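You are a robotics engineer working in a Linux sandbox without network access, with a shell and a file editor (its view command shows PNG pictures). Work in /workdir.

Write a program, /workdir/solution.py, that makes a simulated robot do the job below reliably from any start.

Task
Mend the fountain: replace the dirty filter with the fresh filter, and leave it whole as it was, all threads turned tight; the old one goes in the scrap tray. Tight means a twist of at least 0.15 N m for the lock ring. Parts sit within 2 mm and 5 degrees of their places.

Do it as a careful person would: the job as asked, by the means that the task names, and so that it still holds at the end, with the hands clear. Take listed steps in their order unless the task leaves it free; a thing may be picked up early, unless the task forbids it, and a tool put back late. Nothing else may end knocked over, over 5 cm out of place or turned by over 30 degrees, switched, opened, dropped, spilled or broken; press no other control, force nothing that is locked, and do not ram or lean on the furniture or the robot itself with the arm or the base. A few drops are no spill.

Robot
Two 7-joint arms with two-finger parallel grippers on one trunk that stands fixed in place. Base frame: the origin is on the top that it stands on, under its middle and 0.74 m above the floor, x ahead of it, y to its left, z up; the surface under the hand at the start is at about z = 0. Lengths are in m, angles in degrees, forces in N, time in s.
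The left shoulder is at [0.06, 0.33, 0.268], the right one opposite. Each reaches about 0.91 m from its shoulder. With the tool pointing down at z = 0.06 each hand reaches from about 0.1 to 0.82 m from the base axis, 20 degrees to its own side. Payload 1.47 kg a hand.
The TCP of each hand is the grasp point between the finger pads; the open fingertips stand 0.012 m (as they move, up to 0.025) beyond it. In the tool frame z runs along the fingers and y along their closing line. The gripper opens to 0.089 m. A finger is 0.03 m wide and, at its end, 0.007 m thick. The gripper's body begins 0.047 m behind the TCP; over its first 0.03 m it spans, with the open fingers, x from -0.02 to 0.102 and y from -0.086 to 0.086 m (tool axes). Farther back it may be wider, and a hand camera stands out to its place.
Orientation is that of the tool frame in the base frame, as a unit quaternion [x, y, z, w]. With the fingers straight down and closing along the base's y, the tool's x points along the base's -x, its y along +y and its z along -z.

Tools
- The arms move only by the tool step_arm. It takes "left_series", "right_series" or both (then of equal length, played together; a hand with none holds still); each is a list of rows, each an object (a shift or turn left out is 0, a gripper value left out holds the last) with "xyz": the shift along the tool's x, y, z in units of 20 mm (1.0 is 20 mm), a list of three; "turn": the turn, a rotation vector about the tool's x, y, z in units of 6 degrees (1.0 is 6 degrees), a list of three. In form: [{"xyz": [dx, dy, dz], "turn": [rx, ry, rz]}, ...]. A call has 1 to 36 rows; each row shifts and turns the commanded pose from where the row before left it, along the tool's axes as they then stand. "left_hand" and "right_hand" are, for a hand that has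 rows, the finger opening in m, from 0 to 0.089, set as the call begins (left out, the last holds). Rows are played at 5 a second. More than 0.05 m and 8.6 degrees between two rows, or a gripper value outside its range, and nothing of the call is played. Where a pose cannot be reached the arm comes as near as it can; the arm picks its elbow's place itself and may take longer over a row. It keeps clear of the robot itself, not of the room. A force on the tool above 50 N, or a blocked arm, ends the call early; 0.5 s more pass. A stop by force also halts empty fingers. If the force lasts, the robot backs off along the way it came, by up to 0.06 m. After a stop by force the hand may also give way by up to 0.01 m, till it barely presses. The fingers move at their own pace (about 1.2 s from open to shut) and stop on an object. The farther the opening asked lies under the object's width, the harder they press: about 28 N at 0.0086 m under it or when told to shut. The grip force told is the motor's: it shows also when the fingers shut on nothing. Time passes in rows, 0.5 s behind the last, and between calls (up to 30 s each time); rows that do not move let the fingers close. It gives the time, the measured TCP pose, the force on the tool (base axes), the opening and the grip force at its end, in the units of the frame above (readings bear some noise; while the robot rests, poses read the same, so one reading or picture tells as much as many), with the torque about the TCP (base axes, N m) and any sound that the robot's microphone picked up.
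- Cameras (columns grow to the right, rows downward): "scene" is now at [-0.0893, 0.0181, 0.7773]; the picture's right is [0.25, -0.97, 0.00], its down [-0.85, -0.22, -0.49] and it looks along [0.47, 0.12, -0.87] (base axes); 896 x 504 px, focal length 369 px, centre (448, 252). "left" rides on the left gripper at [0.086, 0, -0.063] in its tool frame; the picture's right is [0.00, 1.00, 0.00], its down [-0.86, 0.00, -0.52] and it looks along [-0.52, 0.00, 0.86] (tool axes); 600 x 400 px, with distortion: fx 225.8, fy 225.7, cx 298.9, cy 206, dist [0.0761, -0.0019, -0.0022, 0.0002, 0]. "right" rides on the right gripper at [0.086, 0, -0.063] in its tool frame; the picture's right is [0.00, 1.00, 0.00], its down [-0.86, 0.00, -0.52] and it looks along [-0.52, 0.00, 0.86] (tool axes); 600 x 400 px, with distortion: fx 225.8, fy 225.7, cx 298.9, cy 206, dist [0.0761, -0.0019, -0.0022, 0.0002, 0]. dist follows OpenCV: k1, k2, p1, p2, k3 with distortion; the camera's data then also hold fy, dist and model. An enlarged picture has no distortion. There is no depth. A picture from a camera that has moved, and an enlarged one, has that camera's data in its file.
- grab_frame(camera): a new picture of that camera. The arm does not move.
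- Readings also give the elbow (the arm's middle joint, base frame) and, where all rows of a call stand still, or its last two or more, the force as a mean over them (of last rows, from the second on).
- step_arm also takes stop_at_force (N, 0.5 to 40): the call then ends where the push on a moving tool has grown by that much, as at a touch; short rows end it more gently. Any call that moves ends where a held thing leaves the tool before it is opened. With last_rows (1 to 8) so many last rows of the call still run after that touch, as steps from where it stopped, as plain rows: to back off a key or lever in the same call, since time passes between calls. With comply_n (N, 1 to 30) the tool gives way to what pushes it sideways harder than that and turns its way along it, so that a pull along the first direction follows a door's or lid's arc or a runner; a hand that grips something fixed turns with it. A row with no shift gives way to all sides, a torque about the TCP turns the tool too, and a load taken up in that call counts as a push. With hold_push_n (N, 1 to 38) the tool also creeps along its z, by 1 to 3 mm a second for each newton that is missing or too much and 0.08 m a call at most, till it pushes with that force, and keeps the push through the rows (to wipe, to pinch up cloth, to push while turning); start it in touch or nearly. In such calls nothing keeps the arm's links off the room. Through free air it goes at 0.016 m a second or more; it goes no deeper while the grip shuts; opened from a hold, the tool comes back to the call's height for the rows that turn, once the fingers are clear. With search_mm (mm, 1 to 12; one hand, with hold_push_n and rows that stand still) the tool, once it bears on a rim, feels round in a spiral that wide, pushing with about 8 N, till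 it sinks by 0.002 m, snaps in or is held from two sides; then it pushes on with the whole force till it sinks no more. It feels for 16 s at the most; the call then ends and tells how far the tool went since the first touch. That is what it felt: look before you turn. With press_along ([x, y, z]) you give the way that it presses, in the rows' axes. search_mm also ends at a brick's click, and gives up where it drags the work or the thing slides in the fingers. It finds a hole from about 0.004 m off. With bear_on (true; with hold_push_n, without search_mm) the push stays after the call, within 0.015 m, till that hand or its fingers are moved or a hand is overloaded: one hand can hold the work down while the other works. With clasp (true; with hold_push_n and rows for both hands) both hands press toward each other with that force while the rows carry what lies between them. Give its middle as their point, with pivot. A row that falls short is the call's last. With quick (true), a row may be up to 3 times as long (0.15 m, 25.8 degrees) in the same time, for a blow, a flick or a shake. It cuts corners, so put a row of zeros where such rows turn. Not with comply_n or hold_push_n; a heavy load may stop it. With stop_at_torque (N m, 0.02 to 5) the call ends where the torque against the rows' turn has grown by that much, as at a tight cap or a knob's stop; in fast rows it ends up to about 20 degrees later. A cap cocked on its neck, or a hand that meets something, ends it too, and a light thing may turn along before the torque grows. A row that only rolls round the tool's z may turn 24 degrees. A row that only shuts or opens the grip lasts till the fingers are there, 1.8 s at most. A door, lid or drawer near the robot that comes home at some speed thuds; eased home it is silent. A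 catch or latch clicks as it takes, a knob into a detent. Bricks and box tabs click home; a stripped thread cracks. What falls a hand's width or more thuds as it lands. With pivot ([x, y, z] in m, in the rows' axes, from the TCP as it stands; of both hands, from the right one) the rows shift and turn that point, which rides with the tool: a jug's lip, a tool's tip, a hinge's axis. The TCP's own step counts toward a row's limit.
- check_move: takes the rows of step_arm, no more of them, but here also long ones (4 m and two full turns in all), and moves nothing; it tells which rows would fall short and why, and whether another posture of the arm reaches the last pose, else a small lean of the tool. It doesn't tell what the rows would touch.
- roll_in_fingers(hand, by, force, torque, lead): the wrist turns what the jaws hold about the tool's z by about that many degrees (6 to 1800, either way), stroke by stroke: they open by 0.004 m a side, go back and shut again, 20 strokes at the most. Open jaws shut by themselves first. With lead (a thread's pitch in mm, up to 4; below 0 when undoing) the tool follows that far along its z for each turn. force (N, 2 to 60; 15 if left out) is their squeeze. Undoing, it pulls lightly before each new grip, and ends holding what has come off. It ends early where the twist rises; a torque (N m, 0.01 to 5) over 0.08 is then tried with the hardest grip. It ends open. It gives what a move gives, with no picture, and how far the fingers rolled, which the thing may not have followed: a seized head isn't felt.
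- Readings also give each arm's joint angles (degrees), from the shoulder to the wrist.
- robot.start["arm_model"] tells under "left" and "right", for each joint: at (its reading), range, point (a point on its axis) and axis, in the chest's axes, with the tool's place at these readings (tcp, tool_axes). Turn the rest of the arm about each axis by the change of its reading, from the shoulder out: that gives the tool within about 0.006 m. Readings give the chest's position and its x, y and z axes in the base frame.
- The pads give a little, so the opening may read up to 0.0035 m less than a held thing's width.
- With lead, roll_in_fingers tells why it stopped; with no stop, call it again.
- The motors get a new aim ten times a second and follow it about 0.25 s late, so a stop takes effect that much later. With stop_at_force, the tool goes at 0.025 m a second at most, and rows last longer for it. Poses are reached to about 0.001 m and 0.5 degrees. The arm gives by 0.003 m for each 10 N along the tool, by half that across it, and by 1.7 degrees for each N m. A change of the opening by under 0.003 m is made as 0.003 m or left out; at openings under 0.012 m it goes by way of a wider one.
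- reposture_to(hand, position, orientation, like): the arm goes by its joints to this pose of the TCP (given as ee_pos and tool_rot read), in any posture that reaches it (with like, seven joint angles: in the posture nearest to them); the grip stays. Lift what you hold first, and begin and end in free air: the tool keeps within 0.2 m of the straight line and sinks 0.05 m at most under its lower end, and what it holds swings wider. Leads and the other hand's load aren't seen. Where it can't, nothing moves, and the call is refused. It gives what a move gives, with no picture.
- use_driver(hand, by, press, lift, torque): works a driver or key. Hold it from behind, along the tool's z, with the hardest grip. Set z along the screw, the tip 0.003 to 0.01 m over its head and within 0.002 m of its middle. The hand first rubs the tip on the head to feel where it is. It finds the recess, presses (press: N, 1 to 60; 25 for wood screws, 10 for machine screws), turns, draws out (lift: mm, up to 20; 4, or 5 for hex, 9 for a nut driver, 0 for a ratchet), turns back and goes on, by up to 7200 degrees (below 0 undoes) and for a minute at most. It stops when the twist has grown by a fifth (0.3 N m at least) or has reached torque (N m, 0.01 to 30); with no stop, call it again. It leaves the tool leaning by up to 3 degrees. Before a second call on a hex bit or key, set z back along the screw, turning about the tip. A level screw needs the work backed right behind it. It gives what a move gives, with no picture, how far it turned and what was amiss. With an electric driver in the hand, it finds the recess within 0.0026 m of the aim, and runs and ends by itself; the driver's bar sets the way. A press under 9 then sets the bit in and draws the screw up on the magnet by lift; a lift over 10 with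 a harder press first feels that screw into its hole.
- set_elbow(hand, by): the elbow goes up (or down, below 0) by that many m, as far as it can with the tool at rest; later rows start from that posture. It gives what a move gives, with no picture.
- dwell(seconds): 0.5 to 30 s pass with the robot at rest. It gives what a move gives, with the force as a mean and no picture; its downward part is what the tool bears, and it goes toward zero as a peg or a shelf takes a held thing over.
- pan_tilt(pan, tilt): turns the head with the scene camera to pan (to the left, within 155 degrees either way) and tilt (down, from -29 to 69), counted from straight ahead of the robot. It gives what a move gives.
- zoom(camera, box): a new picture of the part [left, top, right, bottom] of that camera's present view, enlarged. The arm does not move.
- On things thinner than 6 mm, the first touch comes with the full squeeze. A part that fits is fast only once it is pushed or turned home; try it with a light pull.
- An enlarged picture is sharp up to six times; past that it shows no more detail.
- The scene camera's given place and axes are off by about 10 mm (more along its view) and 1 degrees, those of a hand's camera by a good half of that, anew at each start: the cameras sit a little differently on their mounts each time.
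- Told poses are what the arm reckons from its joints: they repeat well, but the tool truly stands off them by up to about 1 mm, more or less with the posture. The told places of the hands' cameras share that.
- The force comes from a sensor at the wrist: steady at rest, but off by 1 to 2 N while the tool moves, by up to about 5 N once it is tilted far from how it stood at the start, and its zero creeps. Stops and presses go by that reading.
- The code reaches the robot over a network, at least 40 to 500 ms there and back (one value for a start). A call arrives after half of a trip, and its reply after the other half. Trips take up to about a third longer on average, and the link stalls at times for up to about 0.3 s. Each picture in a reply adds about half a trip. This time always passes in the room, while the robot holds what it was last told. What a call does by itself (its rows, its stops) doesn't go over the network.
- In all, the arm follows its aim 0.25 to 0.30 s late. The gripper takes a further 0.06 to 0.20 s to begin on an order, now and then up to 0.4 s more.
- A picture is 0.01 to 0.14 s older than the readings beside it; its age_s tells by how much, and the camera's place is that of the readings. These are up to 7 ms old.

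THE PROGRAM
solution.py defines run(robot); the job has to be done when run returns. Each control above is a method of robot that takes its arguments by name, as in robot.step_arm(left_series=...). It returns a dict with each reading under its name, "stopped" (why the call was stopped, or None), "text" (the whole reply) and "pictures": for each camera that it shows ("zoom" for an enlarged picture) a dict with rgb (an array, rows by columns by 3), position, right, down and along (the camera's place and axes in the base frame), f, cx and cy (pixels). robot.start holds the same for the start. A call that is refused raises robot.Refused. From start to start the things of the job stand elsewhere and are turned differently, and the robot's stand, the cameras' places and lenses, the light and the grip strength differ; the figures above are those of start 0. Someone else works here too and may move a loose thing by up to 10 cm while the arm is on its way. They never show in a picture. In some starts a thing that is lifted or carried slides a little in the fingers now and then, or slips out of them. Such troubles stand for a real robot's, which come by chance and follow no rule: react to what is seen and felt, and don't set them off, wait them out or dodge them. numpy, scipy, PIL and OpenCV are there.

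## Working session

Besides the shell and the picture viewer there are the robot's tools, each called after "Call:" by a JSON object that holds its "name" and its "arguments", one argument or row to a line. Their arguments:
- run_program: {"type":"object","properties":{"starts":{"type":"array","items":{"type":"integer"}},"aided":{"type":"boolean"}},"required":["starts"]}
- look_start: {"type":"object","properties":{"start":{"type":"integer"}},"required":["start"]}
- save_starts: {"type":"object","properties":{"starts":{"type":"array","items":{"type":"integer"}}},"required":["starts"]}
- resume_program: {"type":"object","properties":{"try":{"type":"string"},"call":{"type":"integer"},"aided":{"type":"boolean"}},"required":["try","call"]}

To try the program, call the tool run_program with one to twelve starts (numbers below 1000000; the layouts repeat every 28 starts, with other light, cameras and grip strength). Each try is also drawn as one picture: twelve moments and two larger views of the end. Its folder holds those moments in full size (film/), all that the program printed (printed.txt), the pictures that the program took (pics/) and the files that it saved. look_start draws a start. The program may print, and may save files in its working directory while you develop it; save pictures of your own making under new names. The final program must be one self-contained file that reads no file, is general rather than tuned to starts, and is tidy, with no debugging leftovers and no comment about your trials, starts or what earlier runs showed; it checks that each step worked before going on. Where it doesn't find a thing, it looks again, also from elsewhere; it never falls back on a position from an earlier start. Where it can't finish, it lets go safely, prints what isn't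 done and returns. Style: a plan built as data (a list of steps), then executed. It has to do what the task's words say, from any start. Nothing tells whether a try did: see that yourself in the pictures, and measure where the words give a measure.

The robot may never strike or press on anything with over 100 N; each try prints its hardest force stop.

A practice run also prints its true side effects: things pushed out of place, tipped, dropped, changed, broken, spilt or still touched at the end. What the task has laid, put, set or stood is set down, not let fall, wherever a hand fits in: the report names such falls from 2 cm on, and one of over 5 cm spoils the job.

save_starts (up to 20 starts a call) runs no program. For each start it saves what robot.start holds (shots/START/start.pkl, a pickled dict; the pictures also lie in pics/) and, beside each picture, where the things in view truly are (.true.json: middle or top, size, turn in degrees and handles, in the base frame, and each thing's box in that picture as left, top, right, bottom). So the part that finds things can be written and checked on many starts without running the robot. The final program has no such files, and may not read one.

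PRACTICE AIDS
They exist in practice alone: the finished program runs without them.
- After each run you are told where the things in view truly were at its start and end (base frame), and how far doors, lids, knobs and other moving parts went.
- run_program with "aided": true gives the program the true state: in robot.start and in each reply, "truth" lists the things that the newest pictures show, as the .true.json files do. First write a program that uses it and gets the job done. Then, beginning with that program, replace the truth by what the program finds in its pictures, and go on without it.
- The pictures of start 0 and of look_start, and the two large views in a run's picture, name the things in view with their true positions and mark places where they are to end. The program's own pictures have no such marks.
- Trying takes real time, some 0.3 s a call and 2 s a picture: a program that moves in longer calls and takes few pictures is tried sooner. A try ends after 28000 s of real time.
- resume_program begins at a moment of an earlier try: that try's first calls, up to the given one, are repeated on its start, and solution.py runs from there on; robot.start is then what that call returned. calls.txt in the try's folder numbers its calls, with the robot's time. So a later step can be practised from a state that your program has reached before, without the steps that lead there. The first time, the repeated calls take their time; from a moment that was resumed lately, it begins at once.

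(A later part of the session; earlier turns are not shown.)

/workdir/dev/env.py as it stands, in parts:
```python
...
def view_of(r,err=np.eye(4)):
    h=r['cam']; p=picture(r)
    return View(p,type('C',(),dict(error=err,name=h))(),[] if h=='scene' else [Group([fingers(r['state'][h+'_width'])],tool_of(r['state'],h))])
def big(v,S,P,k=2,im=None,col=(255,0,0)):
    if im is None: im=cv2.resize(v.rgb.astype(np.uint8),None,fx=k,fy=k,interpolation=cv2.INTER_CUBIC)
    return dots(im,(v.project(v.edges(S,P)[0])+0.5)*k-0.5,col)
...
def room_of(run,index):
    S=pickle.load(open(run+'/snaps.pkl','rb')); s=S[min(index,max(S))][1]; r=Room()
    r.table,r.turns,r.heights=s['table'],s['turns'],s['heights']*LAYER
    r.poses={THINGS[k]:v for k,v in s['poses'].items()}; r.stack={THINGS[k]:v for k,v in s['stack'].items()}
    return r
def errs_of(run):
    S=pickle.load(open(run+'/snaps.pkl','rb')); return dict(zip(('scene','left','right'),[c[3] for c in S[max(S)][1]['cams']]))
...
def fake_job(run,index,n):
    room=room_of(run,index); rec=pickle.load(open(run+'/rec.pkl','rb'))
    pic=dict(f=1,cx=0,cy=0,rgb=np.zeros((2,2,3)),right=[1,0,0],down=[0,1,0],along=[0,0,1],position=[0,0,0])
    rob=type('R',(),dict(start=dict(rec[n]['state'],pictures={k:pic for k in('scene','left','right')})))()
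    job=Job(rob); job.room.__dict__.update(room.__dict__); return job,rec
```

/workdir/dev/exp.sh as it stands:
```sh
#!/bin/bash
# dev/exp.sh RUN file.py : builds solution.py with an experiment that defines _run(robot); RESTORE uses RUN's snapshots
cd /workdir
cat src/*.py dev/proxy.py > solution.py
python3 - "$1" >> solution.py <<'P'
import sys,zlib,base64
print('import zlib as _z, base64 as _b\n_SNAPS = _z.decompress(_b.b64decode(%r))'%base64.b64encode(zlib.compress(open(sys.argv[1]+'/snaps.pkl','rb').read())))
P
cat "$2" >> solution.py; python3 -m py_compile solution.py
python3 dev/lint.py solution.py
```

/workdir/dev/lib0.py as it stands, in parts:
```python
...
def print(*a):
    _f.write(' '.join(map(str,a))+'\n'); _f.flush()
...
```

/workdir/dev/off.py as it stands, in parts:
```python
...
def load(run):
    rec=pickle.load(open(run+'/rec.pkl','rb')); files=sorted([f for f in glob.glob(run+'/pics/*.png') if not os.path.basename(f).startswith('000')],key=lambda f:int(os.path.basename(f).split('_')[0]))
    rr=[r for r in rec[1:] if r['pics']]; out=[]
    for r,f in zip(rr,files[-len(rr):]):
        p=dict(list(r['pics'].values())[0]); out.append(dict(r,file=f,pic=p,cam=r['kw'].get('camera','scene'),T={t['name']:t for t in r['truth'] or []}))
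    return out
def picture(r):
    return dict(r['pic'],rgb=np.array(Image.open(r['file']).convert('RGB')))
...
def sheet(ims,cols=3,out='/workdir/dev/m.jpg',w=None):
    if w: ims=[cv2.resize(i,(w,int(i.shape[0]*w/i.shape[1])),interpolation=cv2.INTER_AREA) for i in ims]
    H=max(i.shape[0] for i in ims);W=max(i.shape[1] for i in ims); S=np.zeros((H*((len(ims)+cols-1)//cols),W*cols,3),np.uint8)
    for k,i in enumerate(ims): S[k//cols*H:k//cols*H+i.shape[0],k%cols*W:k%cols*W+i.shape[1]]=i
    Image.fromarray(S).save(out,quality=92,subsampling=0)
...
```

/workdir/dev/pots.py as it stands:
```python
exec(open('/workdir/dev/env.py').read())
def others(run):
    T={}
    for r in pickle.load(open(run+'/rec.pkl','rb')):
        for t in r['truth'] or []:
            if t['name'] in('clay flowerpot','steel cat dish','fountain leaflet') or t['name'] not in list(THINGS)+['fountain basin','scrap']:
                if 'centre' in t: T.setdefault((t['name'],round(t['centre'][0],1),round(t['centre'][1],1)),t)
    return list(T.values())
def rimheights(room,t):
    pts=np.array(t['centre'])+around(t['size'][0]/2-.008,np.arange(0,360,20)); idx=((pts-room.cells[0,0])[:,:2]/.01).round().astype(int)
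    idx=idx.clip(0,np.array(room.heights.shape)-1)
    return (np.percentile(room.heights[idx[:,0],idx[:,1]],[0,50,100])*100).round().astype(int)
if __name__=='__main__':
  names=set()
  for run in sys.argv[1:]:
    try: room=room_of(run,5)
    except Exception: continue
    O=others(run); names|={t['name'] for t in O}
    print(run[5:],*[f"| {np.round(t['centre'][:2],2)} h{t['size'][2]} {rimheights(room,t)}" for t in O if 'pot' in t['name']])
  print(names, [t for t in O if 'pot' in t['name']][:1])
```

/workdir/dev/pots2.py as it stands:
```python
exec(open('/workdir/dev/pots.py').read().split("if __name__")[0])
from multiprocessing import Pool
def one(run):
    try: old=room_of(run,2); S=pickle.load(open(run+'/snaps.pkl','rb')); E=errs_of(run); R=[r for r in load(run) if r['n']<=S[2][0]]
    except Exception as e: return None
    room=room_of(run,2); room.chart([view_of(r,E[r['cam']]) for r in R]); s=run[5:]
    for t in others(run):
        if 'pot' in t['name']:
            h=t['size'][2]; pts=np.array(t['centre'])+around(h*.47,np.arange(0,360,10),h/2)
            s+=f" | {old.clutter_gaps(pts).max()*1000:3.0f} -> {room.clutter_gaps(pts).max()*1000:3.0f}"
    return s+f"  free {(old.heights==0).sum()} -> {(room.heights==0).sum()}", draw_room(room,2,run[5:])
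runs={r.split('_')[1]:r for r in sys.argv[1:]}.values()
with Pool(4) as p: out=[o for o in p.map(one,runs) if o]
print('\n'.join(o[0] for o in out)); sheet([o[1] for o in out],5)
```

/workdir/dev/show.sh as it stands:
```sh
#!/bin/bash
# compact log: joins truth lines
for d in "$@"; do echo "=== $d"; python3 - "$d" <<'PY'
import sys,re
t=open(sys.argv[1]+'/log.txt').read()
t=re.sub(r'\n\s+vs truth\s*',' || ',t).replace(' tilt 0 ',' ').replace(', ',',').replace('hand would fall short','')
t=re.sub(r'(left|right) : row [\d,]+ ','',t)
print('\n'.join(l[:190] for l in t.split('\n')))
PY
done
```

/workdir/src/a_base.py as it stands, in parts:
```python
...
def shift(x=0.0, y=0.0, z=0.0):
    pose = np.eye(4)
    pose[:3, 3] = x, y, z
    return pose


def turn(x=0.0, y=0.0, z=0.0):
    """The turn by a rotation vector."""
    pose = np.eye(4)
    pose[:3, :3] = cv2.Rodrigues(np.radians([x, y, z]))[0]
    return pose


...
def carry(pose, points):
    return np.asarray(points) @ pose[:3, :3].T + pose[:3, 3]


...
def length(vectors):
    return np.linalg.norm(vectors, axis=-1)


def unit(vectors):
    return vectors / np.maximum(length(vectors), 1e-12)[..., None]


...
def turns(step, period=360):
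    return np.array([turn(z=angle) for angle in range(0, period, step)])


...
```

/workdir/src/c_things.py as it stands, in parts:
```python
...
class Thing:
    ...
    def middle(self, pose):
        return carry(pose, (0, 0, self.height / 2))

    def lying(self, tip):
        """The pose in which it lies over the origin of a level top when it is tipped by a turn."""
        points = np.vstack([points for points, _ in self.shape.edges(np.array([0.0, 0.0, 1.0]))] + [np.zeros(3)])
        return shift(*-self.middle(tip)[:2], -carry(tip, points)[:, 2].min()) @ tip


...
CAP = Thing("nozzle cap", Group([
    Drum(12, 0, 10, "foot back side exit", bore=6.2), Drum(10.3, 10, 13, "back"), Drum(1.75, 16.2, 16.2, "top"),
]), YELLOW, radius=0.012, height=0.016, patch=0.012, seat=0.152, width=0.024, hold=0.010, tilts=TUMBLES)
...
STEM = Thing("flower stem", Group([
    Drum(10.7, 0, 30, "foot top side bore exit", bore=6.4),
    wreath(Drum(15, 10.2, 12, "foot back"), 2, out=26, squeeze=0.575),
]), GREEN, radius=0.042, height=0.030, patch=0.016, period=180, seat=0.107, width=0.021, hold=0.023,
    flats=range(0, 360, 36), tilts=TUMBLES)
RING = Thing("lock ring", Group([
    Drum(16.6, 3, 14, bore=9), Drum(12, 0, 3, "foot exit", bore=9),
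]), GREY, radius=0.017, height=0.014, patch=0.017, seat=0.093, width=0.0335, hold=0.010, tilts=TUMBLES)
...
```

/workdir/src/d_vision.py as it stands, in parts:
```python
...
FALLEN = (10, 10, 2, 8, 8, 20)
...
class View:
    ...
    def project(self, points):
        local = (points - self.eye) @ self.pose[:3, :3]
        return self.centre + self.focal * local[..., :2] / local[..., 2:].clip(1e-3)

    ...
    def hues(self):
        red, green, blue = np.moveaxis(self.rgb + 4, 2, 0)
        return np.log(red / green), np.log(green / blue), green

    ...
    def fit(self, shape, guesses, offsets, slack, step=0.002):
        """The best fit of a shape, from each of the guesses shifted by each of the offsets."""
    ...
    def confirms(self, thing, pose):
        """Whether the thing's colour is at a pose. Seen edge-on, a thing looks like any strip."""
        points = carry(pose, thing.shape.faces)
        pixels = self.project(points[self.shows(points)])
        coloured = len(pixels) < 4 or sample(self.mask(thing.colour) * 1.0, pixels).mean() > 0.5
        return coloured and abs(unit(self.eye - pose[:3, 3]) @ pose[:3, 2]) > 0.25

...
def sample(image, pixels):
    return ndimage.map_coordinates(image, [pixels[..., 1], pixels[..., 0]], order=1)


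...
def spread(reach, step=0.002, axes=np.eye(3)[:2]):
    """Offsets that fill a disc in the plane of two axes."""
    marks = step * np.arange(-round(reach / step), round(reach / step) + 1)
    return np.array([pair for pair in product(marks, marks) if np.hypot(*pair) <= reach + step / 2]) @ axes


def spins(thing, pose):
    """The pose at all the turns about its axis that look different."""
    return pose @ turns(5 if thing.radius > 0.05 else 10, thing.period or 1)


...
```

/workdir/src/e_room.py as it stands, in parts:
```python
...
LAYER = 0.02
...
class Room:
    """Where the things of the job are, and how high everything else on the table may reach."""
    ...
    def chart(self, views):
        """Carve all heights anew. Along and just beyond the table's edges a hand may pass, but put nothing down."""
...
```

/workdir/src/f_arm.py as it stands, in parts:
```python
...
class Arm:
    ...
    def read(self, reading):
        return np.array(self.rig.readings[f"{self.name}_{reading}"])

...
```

View /workdir/dev/m.jpg

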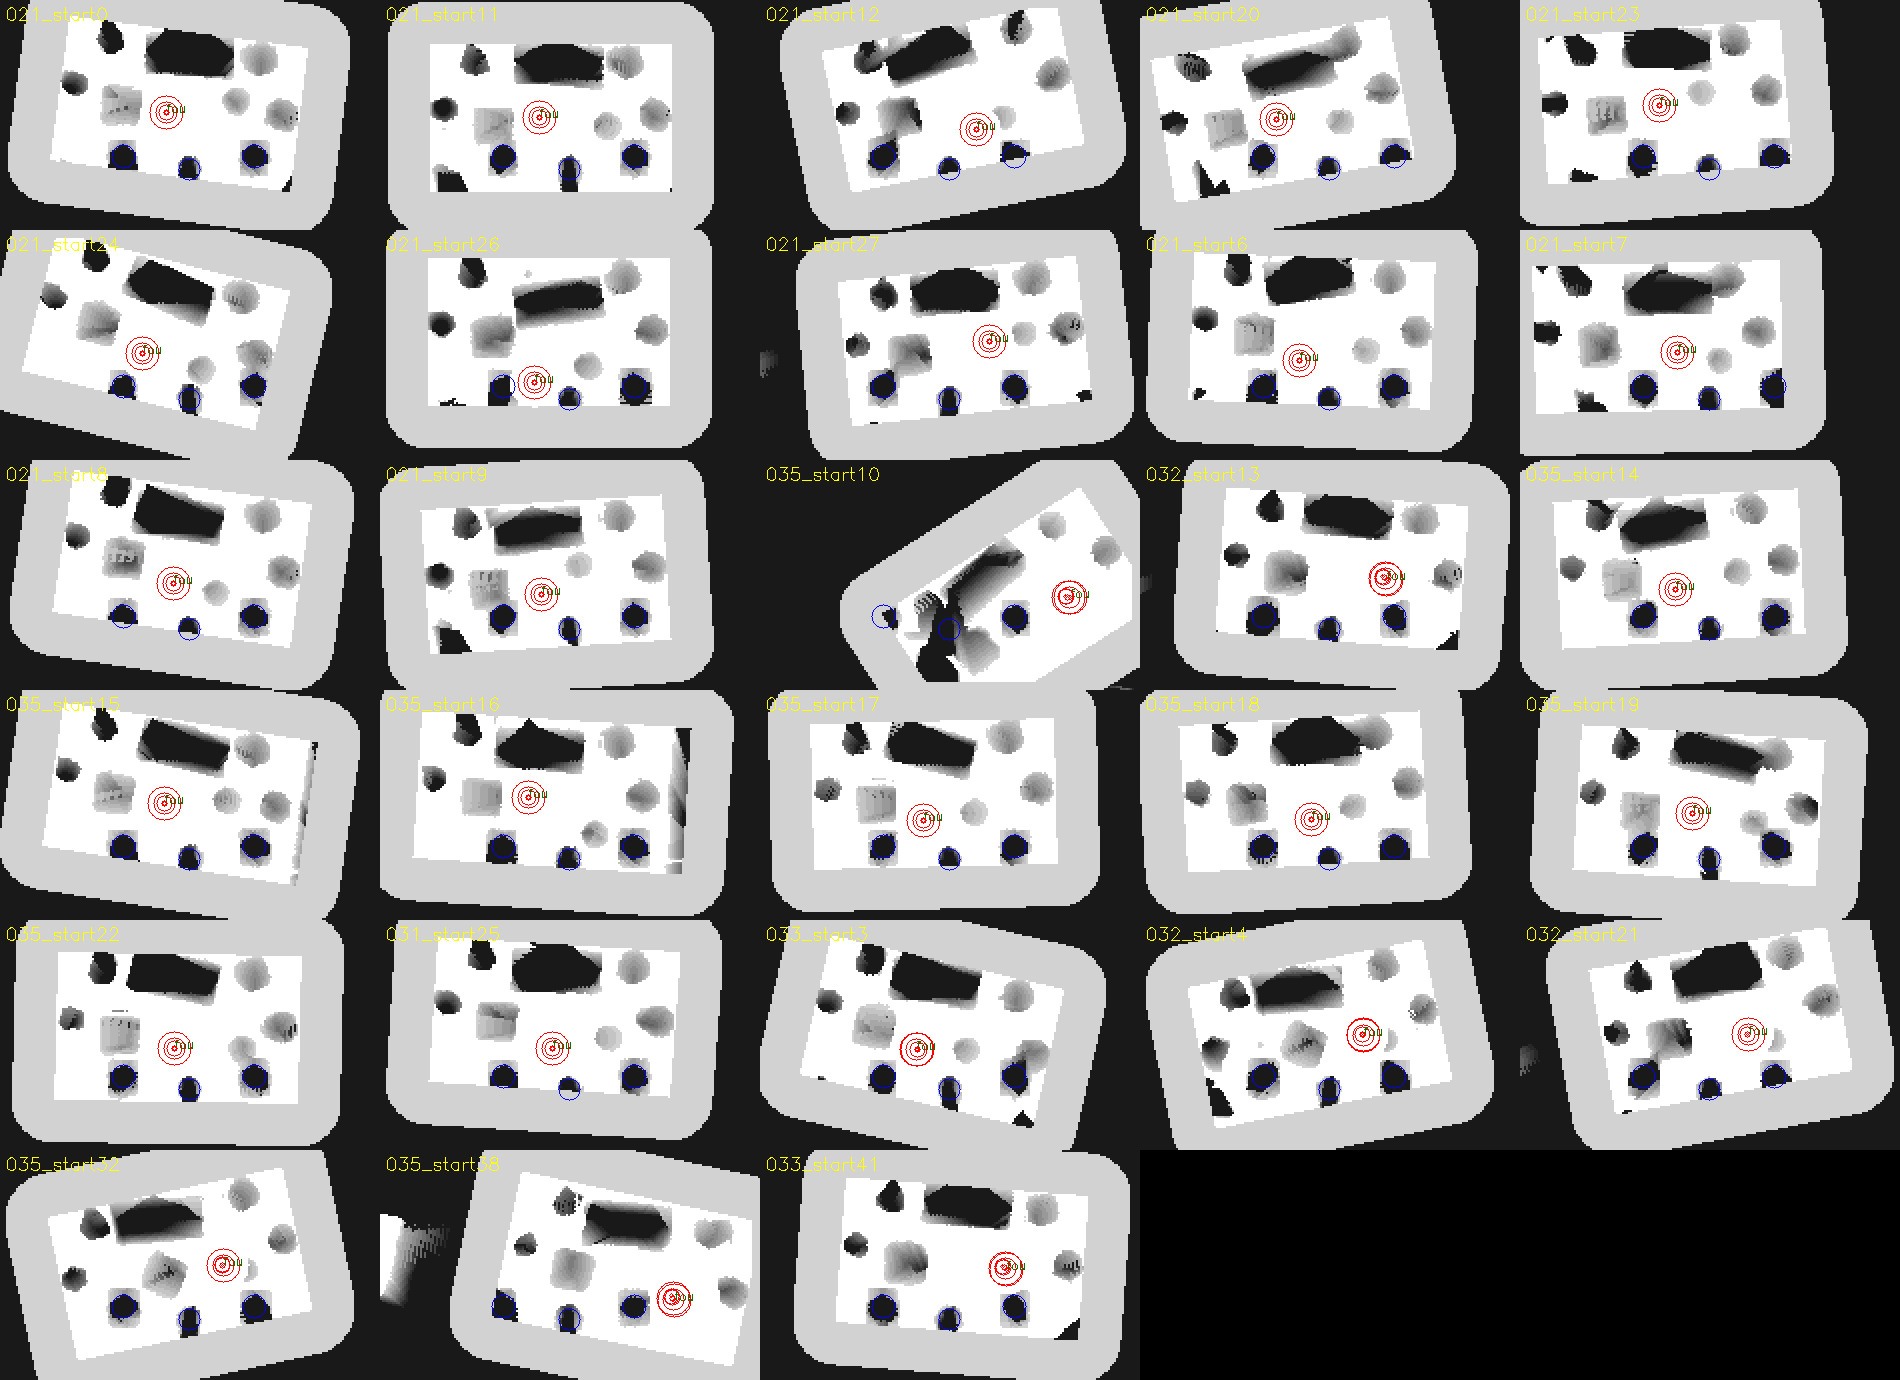

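```bash
cd /workdir
cat > dev/t.py <<'P'
exec(open('/workdir/dev/env.py').read())
run='runs/035_start15'; S=pickle.load(open(run+'/snaps.pkl','rb')); E=errs_of(run); R=[r for r in load(run) if r['n']<=S[2][0]]
room=room_of(run,5); room.chart([view_of(r,E[r['cam']]) for r in R])
for k in S:
    if k>=5: S[k][1]['heights']=(room.heights/LAYER).round().astype(np.uint8)
pickle.dump(S,open(run+'/snaps.pkl','wb'))
P
python3 dev/t.py; dev/exp.sh runs/035_start15 dev/x.py
```

```text
(no output)
```

Call:
{"name": "resume_program", "arguments": {
  "try": "035_start15",
  "call": 195,
  "aided": true
}}

```text
start 15: the program crashed; ended at 837 s after 185 calls; force stops 0; side effects: none; picture: runs/041_start15/film.png
truly, at the start (base frame, m): fountain basin middle [0.276, 0.12, 0.077], turned -128.0 degrees; drinking dish middle [0.276, 0.12, 0.078], turned -128.0 degrees; fresh filter middle [0.287, -0.188, 0.008], turned -94.0 degrees; flower stem middle [0.276, 0.12, 0.119], turned -128.0 degrees; petal ring middle [0.276, 0.12, 0.141], turned -128.0 degrees; lock ring middle [0.276, 0.12, 0.097], turned -128.0 degrees; nozzle cap middle [0.276, 0.12, 0.157], turned -128.0 degrees; scrap top [0.327, 0.368, 0.001], turned -99.0 degrees; fountain leaflet middle [0.551, 0.028, 0.13], turned -103.0 degrees; scrap tray middle [0.327, 0.368, 0.008], turned -99.0 degrees; clay flowerpot middle [0.44, 0.604, 0.05], turned -99.0 degrees
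truly, at the end (base frame, m): fountain basin middle [0.276, 0.12, 0.077], turned -128.0 degrees; drinking dish middle [0.181, 0.58, 0.008], turned -45.0 degrees; fresh filter middle [0.287, -0.188, 0.008], turned -94.0 degrees; flower stem middle [0.389, -0.335, 0.007], turned -42.0 degrees; petal ring middle [0.18, -0.05, 0.004], turned -75.0 degrees; lock ring middle [0.388, 0.014, 0.014], turned 135.0 degrees; nozzle cap middle [0.3, -0.049, 0.005], turned 118.0 degrees; dirty filter middle [0.276, 0.12, 0.06], turned -128.0 degrees; scrap top [0.327, 0.368, 0.001], turned -99.0 degrees; fountain leaflet middle [0.551, 0.028, 0.13], turned -103.0 degrees; steel cat dish middle [0.258, -0.431, 0.018], turned -99.0 degrees; steel cat dish middle [0.536, -0.332, 0.018], turned -99.0 degrees; scrap tray middle [0.327, 0.368, 0.008], turned -99.0 degrees
park: the lock ring is not seen where it was put
park: no hand can get at the lock ring
park: no hand can get at the lock ring
park: no hand can get at the lock ring
park: no hand can get at the lock ring
park: no hand can get at the flower stem
park: no hand can get at the flower stem
park: no hand can get at the flower stem
park: no hand can get at the flower stem
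park: no hand can get at the flower stem
Traceback (most recent call last):
  File "solution.py", line 1601, in run
    try: _run(PROXY)
         ~~~~^^^^^^^
  File "solution.py", line 1644, in _run
    job.seize(arm, thing, tool); arm.back_off(0.06); room.forget(thing)
    ~~~~~~~~~^^^^^^^^^^^^^^^^^^
  File "solution.py", line 1262, in seize
    arm.settle(shift(z=arm.aim[2, 3] - behind[2, 3]) @ behind)
    ~~~~~~~~~~^^^^^^^^^^^^^^^^^^^^^^^^^^^^^^^^^^^^^^^^^^^^^^^^
  File "solution.py", line 883, in settle
    self.move([goal], pace=0.008)
    ~~~~~~~~~^^^^^^^^^^^^^^^^^^^^
  File "solution.py", line 858, in move
    raise Trouble(f"the {self.name} arm did not get through")
<run_path>.Trouble: the left arm did not get through
```

```bash
cd /workdir && dev/show.sh runs/041_start15 | cut -c1-140
```

```text
=== runs/041_start15
==== tip lock ring 45 0
  holds lock ring [('l',4.0,75)] 2
  measure lock ring 0.7 0 || [0.4,-0.2,1.4]  [6]
  seized 0.0327 [-0.5,-0.1,-0.1] [0.5,-0.3,0.8]
   truth lock ring [572.0,581.0,4.0] y150.0 t180;
    tumbles [(0.35,0),(0.28,89),(0.53,160),(0.25,179)]
    tumbles [(0.52,0),(0.5,94),(0.61,164),(0.45,175)]
    tumbles [(0.14,0),(0.14,91),(0.14,161),(0.15,178)]
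    tumbles [(0.19,0),(0.19,92),(0.29,162),(0.23,176)]
    tumbles [(0.19,0),(0.71,83),(0.18,159),(0.21,177)]
    tumbles [(0.2,0),(0.68,86),(0.24,162),(0.19,178)]
  search lock ring scene 0.61
    tumbles [(0.57,0),(0.47,87),(0.64,172),(0.59,171)]
  measure lock ring 0.64 172 || [-10.6,-6.6,5.8]  tilt 180 [35]
  holds lock ring [('l',4.1,179)] 7
    tumbles [(0.45,0),(0.35,90),(0.41,172),(0.58,179)]
  measure lock ring 0.58 179 || [1.0,0.2,1.2]  tilt 180 [39]
  seized 0.0338 [-0.5,0.1,0.1] [0.5,-0.2,0.3]
  check left [0.3736,-0.0063,0.0226] -135 8 (row 1: the arm is stretched; short by 0.105 m and 0.0 degrees; another posture of the arm reach
  load left lock ring 0.44 0.45 [0.1,0.0,0.1] [-0.2,0.0,0.1] || [-0.8,-0.7,0.9]  tilt 89 [55]
  set down True [0.4,-0.3,0.3] [0.385,0.0051,0.0144]
    tumbles [(0.25,0),(0.57,88),(0.23,152),(0.29,173)]
  measure lock ring 0.27 173 || [2.7,12.7,-13.3]  tilt 90 [60]
TROUBLE [60] the lock ring is not seen where it was put pop
    tumbles [(0.36,0),(0.34,93),(0.48,160),(0.26,179)]
    tumbles [(0.15,0),(0.12,91),(0.13,161),(0.17,177)]
    tumbles [(0.15,0),(0.39,83),(0.21,158),(0.16,179)]
    tumbles [(0.26,0),(0.11,90),(0.4,148),(0.29,174)]
    tumbles [(0.16,0),(0.7,97),(0.26,161),(0.1,179)]
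    tumbles [(0.11,0),(0.71,81),(0.25,163),(0.21,178)]
  search lock ring scene 0.48
    tumbles [(0.32,0),(0.3,83),(0.31,155),(0.25,175)]
  measure lock ring 0.3 1 || [318.9,117.5,-9.8]  tilt 90 [76]
  search lock ring scene 0.29
    tumbles [(0.16,0),(0.64,81),(0.21,160),(0.2,175)]
    tumbles [(0.24,0),(0.56,87),(0.31,158),(0.23,176)]
    tumbles [(0.19,0),(0.35,83),(0.2,156),(0.14,174)]
    tumbles [(0.22,0),(0.45,79),(0.31,156),(0.25,170)]
  search lock ring left 0.31
    tumbles [(0.19,0),(0.54,89),(0.15,157),(0.15,178)]
  measure lock ring 0.18 2 || [-256.7,277.3,-9.3]  tilt 90 [80]
  search lock ring left 0.31
    tumbles [(0.15,0),(0.31,85),(0.21,157),(0.09,171)]
  measure lock ring 0.32 84 || [-243.5,371.3,1.1]  tilt 90 [81]
    tumbles [(0.32,0),(0.44,88),(0.41,160),(0.32,177)]
    tumbles [(0.39,0),(0.53,88),(0.35,163),(0.31,176)]
    tumbles [(0.27,0),(0.25,91),(0.31,161),(0.34,172)]
    tumbles [(0.24,0),(0.45,90),(0.37,160),(0.26,177)]
    tumbles [(0.24,0),(0.53,86),(0.23,159),(0.25,180)]
    tumbles [(0.08,0),(0.7,94),(0.2,158),(0.17,178)]
  search lock ring left 0.53
    tumbles [(0.17,0),(0.34,94),(0.2,160),(0.23,169)]
  measure lock ring 0.26 167 || [207.5,91.9,-9.9]  tilt 90 [86]
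  search lock ring left 0.45
    tumbles [(0.21,0),(0.36,90),(0.34,155),(0.28,174)]
  measure lock ring 0.0 0 || [282.8,8.6,-9.2]  tilt 90 [87]
    tumbles [(0.33,0),(0.59,92),(0.44,157),(0.25,176)]
    tumbles [(0.29,0),(0.53,92),(0.48,153),(0.37,169)]
    tumbles [(0.23,0),(0.59,87),(0.29,158),(0.23,178)]
    tumbles [(0.18,0),(0.56,93),(0.24,162),(0.18,177)]
    tumbles [(0.37,0),(0.71,87),(0.18,159),(0.29,179)]
    tumbles [(0.39,0),(0.72,90),(0.27,162),(0.18,178)]
  search lock ring left 0.59
    tumbles [(0.1,0),(0.14,91),(0.23,162),(0.19,177)]
  measure lock ring 0.24 162 || [253.6,200.1,-6.6]  tilt 90 [92]
  search lock ring left 0.53
    tumbles [(0.24,0),(0.55,85),(0.33,162),(0.2,174)]
  measure lock ring 0.33 162 || [268.9,129.5,-3.9]  tilt 90 [93]
    tumbles [(0.32,0),(0.5,88),(0.3,158),(0.28,175)]
    tumbles [(0.48,0),(0.55,88),(0.36,156),(0.44,177)]
    tumbles [(0.15,0),(0.55,80),(0.23,158),(0.15,175)]
    tumbles [(0.21,0),(0.37,90),(0.25,157),(0.24,175)]
    tumbles [(0.34,0),(0.57,92),(0.18,162),(0.26,179)]
    tumbles [(0.26,0),(0.75,88),(0.12,161),(0.24,179)]
  search lock ring left 0.55
    tumbles [(0.24,0),(0.42,93),(0.19,162),(0.22,175)]
  measure lock ring 0.24 2 || [216.3,151.7,-11.9]  tilt 90 [97]
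  search lock ring left 0.34
    tumbles [(0.24,0),(0.35,85),(0.18,164),(0.15,175)]
  measure lock ring 0.28 1 || [-54.5,65.4,49.0]  tilt 90 [98]
    tumbles [(0.28,0),(0.55,83),(0.32,157),(0.25,175)]
    tumbles [(0.41,0),(0.56,90),(0.51,156),(0.33,179)]
    tumbles [(0.32,0),(0.62,90),(0.34,156),(0.21,174)]
    tumbles [(0.29,0),(0.54,93),(0.23,161),(0.26,177)]
  search lock ring left 0.56
    tumbles [(0.23,0),(0.59,90),(0.31,151),(0.24,175)]
  measure lock ring 0.59 90 || [2.6,2.8,1.0]  tilt 90 [103]
  holds lock ring [('l',inf,-134)] 0
TROUBLE [103] no hand can get at the lock ring pop
  holds lock ring [('l',inf,-134)] 0
TROUBLE [105] no hand can get at the lock ring pop
  holds lock ring [('l',inf,-134)] 0
TROUBLE [107] no hand can get at the lock ring pop
  holds lock ring [('l',inf,-134)] 0
TROUBLE [109] no hand can get at the lock ring pop
==== park lock ring 27 False
   truth lock ring [388.0,14.0,14.0] y135.0 t90;
==== tip flower stem 25 114
  holds flower stem [('r',0.7,-159)] 4
  measure flower stem 0.78 0 || [2.1,1.0,1.1] 0 [118]
  seized 0.0209 [-0.5,-0.0,0.5] [0.3,0.3,-0.2]
  check right [0.51,0.43,0.0428] -120 8 (row 8: the arm is stretched; short by 0.025 m and 0.0 degrees; no clear posture reaches the last po
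  check right [0.51,0.43,0.0428] -120 8 (row 8: the arm is stretched; short by 0.025 m and 0.0 degrees; no clear posture reaches the last po
   truth flower stem [389.0,-335.0,7.0] y-42.0 t90;
    tumbles [(0.28,0),(0.57,86),(0.27,159),(0.31,176)]
    tumbles [(0.2,0),(0.58,88),(0.43,154),(0.24,173)]
    tumbles [(0.22,0),(0.48,91),(0.14,164),(0.23,178)]
    tumbles [(0.25,0),(0.41,86),(0.3,157),(0.28,174)]
  search flower stem scene 0.43
    tumbles [(0.2,0),(0.31,81),(0.3,152),(0.27,166)]
  measure flower stem 0.29 151 || [64.9,1225.6,9.5] -39 tilt 90 [147]
  search flower stem scene 0.3
    tumbles [(0.19,0),(0.63,79),(0.29,159),(0.27,169)]
  measure flower stem 0.28 158 || [427.7,642.6,9.0] -10 tilt 90 [148]
    tumbles [(0.25,0),(0.4,104),(0.43,157),(0.26,178)]
    tumbles [(0.2,0),(0.25,95),(0.25,161),(0.23,169)]
    tumbles [(0.25,0),(0.47,100),(0.25,164),(0.25,172)]
    tumbles [(0.21,0),(0.4,95),(0.36,148),(0.2,176)]
  search flower stem left 0.43
    tumbles [(0.15,0),(0.41,93),(0.32,158),(0.17,174)]
  measure flower stem 0.35 158 || [164.7,1177.0,9.6] -38 tilt 90 [152]
  search flower stem left 0.4
    tumbles [(0.21,0),(0.25,88),(0.25,157),(0.21,178)]
  measure flower stem 0.2 156 || [446.6,933.6,8.4] -36 tilt 90 [153]
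    tumbles [(0.18,0),(0.3,91),(0.2,162),(0.19,174)]
    tumbles [(0.12,0),(0.21,90),(0.15,158),(0.11,177)]
    tumbles [(0.17,0),(0.3,92),(0.21,156),(0.18,176)]
    tumbles [(0.27,0),(0.36,92),(0.28,159),(0.3,178)]
  search flower stem left 0.3
    tumbles [(0.18,0),(0.3,91),(0.22,162),(0.21,179)]
  measure flower stem 0.22 161 || [405.5,627.5,8.0] -30 tilt 90 [158]
  search flower stem left 0.21
    tumbles [(0.31,0),(0.5,104),(0.31,155),(0.34,174)]
  search flower stem left 0.0
    tumbles [(0.34,0),(0.57,92),(0.37,159),(0.34,178)]
    tumbles [(0.13,0),(0.16,93),(0.41,142),(0.14,176)]
    tumbles [(0.28,0),(0.69,82),(0.4,162),(0.37,173)]
    tumbles [(0.24,0),(0.32,93),(0.42,143),(0.18,177)]
  search flower stem left 0.57
    tumbles [(0.2,0),(0.65,91),(0.33,170),(0.37,176)]
  measure flower stem 0.65 91 || [2.7,0.2,2.2] 0 tilt 90 [166]
  holds flower stem [('l',inf,-132)] 0
TROUBLE [166] no hand can get at the flower stem pop
  holds flower stem [('l',inf,-132)] 0
TROUBLE [168] no hand can get at the flower stem pop
  holds flower stem [('l',inf,-132)] 0
TROUBLE [170] no hand can get at the flower stem pop
  holds flower stem [('l',inf,-132)] 0
TROUBLE [172] no hand can get at the flower stem pop
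  holds flower stem [('l',inf,-132)] 0
TROUBLE [174] no hand can get at the flower stem pop
==== park flower stem 137 False
   truth flower stem [389.0,-335.0,7.0] y-42.0 t90;
==== tip nozzle cap 45 180
  holds nozzle cap [('l',6.6,45)] 1
  measure nozzle cap 0.75 0 || [0.2,0.1,1.6]  [184]
Traceback (most recent call last):
  File "solution.py",line 1601,in run
    try: _run(PROXY)
         ~~~~^^^^^^^
  File "solution.py",line 1644,in _run
    job.seize(arm,thing,tool); arm.back_off(0.06); room.forget(thing)
    ~~~~~~~~~^^^^^^^^^^^^^^^^^^
  File "solution.py",line 1262,in seize
    arm.settle(shift(z=arm.aim[2,3] - behind[2,3]) @ behind)
    ~~~~~~~~~~^^^^^^^^^^^^^^^^^^^^^^^^^^^^^^^^^^^^^^^^^^^^^^^^
  File "solution.py",line 883,in settle
    self.move([goal],pace=0.008)
    ~~~~~~~~~^^^^^^^^^^^^^^^^^^^^
  File "solution.py",line 858,in move
    raise Trouble(f"the {self.name} arm did not get through")
<run_path>.Trouble: the left arm did not get through

real 258 cpu 67 {'check_move': [25,11.2],'step_arm': [95,120.9],'zoom': [23,29.9],'set_elbow': [6,6.6],'grab_frame': [36,22.6]}
```

```bash
cd /workdir && grep -l "19 take the hands" runs/*/log.txt | wc -l; grep -E "slipped|HEARD thud" runs/*/log.txt | cut -c1-170; grep -h "load " runs/0[23]*/log.txt | awk '$5+0>$6+0.15' | cut -c1-110 | head -40; grep -l "left the" runs/*/calls.txt | head
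```

```text
13
runs/021_start20/log.txt:  HEARD thud [131]
runs/021_start20/log.txt:TROUBLE [131] the lock ring slipped out of the fingers popthud
runs/021_start7/log.txt:TROUBLE [141] the drinking dish slipped out of the fingers pop
runs/037_start15/log.txt:  HEARD thud [13]
runs/037_start15/log.txt:  HEARD thud [29]
runs/037_start15/log.txt:  HEARD thud, thud [45]
runs/039_start15/log.txt:  HEARD thud [82]
  load left flower stem 0.64 0.47 [-1.3, -1.6, 1.5] [0.0, 0.4, -1.1]
  load right flower stem 0.73 0.29 [-0.1, 0.4, -3.6] [-0.0, 0.9, 0.9]
  load left drinking dish 0.7 0.18 [4.3, -0.2, 5.1] [0.2, 1.2, -0.2]
  load left flower stem 0.69 0.25 [-1.4, -0.4, -2.5] [0.1, 0.5, -1.0]
  load left nozzle cap 0.83 0.54 [-1.7, 1.1, 1.1] [0.3, -0.6, 0.0]
  load left flower stem 0.83 0.18 [-1.0, -0.0, -2.4] [0.3, 1.0, -0.4]
  load left dirty filter 0.66 0.48 [-1.6, -0.2, 1.3] [-0.8, 0.9, 0.1]
  load right nozzle cap 0.83 0.61 [1.1, 0.7, -1.7] [-0.0, -1.2, -0.0]
  load right nozzle cap 0.58 0.38 [1.8, -0.2, -4.0] [0.9, -23.1, 0.2]
  load right nozzle cap 0.83 0.59 [-0.8, -0.2, 2.5] [-0.6, 15.4, -0.2]
  load right lock ring 0.79 0.62 [-2.0, -0.1, 2.0] [1.9, 0.3, -0.0]
  load right drinking dish 0.8 0.42 [-1.7, 0.8, 0.7] [-1.8, -2.3, 1.0]
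  load right fresh filter 0.22 0.02 [-10.4, -0.5, -9.7] [1.3, -1.6, -1.1]
  load right fresh filter 0.36 0.16 [-2.1, 0.2, 1.0] [0.3, 20.8, -0.2]
  load right fresh filter 0.42 0.19 [-1.8, -0.2, 1.8] [1.5, 24.0, -1.3]
  load right fresh filter 0.46 0.31 [-5.2, 0.2, 5.3] [-0.7, -0.5, 1.0]
  load right fresh filter 0.42 0.23 [7.8, 0.1, -8.0] [-0.2, -0.9, 0.2]
  load right fresh filter 0.63 0.26 [-2.1, -0.1, 6.2] [-0.3, 0.8, 0.4]
  load right fresh filter 0.64 0.27 [9.2, -0.0, -11.8] [-0.0, -0.2, 0.1]
  load right fresh filter 0.7 0.11 [1.6, -1.1, -3.4] [-0.5, -7.7, -0.3]
  load right fresh filter 0.6 0.4 [1.2, 0.5, -1.1] [0.1, -2.0, -0.2]
  load right fresh filter 0.63 0.41 [-1.0, 0.3, 1.0] [-0.0, -4.1, 0.1]
  load left lock ring 0.62 0.31 [6.7, 0.2, -7.1] [-0.3, 0.9, -0.0]
  load left lock ring 0.66 0.44 [-0.1, -0.6, -1.9] [0.1, -0.6, 0.0]
  load left dirty filter 0.66 0.46 [-1.4, -0.9, 1.0] [-0.6, 0.8, -0.4]
  load right nozzle cap 0.74 0.09 [0.1, -0.0, -2.5] [0.1, -1.0, -0.0]
  load right lock ring 0.66 0.02 [-2.7, 0.1, -2.7] [-0.2, -3.5, 0.0]
  load left dirty filter 0.65 0.48 [-1.1, -0.6, 0.2] [-0.1, 1.3, -0.1]
  load right nozzle cap 0.79 0.14 [2.7, -0.0, -7.5] [0.2, -0.5, -0.0]
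  load right drinking dish 0.81 0.19 [2.4, -0.3, 4.0] [-0.1, 0.8, -0.0]
  load right nozzle cap 0.79 0.36 [1.4, 0.0, -3.6] [0.2, -0.6, 0.0]
  load left lock ring 0.72 0.54 [-0.1, -0.0, 2.1] [-0.3, -0.6, -0.0]
  load right nozzle cap 0.83 0.51 [0.0, 0.0, -2.0] [0.3, -1.2, 0.0]
  load left lock ring 0.69 0.07 [-1.1, 0.1, -2.3] [-0.2, -1.3, -0.0]
  load right nozzle cap 0.83 0.62 [1.9, -0.2, -3.6] [0.0, -5.1, 0.0]
  load right fresh filter 0.64 0.25 [2.4, -0.1, 2.2] [-0.0, -1.0, -0.2]
  load right nozzle cap 0.69 0.43 [0.2, -0.2, -2.1] [0.2, -0.7, -0.0]
  load left drinking dish 0.74 0.43 [-1.5, 0.6, -0.2] [0.2, 0.5, -0.0]
  load right nozzle cap 0.75 0.57 [1.3, 0.1, -2.5] [0.2, -0.7, -0.0]
  load right fresh filter 0.65 0.47 [-1.2, -1.3, 0.0] [0.1, 1.3, -0.4]
```

```bash
cd /workdir && cat > dev/t.py <<'P'
exec(open('/workdir/dev/env.py').read())
base='runs/035_start15'; job,_=fake_job(base,10,195); room=job.room; E=errs_of(base); ims=[]
for run,th,ns in (('runs/041_start15',RING,(35,39,60,103)),('runs/041_start15',STEM,(166,)),('runs/039_start15',CAP,(24,28,31,35))):
    R={r['n']:r for r in load(run)}
    for n in ns:
        r=R[n]; v=view_of(r,E[r['cam']]); t=r['T'][th.name]; F=shift(*t['centre'][:2],room.table)
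        q,P=v.fit(th.shape,F@turns(15)@th.lying(turn(x=t['tilt'])),spread(.008),FALLEN); q,P=v.fit(th.shape,spins(th,P),spread(0),FALLEN)
        px=v.project(carry(P,th.shape.faces)); print(n,round(q,2),v.confirms(th,P),[np.percentile(sample(h,px),[10,50,90]) for h in v.hues()],round(unit(v.eye-P[:3,3])@P[:3,2],2))
        k=3; raw=cv2.resize(picture(r)['rgb'],None,fx=k,fy=k,interpolation=cv2.INTER_CUBIC); im=big(v,th.shape,P,k,raw.copy())
        c=(v.project(th.middle(P))*k).astype(int); h=int((th.radius+.012)*v.focal/length(P[:3,3]-v.eye)*k)
        ims+= [cv2.resize(i[max(0,c[1]-h):c[1]+h,max(0,c[0]-h):c[0]+h],(360,360),interpolation=cv2.INTER_AREA) for i in (im,)]
sheet(ims,5)
P
python3 dev/t.py
```

```text
35 0.61 True [array([-0.05, -0.03,  0.06]), array([-0.05, -0.04,  0.03]), array([ 38.61,  69.18, 132.26])] -0.7
39 0.57 True [array([-0.06, -0.05,  0.07]), array([-0.06, -0.05, -0.01]), array([ 46.38, 117.3 , 178.74])] -0.79
60 0.57 False [array([-0.08, -0.06, -0.03]), array([-0.05, -0.04, -0.03]), array([ 99.68, 144.77, 169.73])] -0.21
103 0.6 True [array([-0.07, -0.03,  0.01]), array([-0.05, -0.04, -0.03]), array([ 59.1 ,  76.55, 132.  ])] 0.57
166 0.65 True [array([-0.59, -0.55, -0.5 ]), array([0.85, 0.88, 0.91]), array([ 93.41, 118.7 , 144.48])] 0.58
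24 0.53 False [array([0.16, 0.21, 0.25]), array([0.86, 1.22, 1.45]), array([138.39, 166.72, 205.72])] -0.23
28 0.63 False [array([0.  , 0.09, 0.23]), array([1.13, 1.43, 1.54]), array([182.83, 230.99, 258.63])] -0.25
31 0.74 True [array([0.  , 0.18, 0.24]), array([1.13, 1.34, 1.88]), array([173.97, 211.41, 258.37])] -0.46
35 0.86 True [array([0.21, 0.23, 0.25]), array([0.96, 1.27, 1.53]), array([ 86.16, 133.95, 191.21])] 0.74
```

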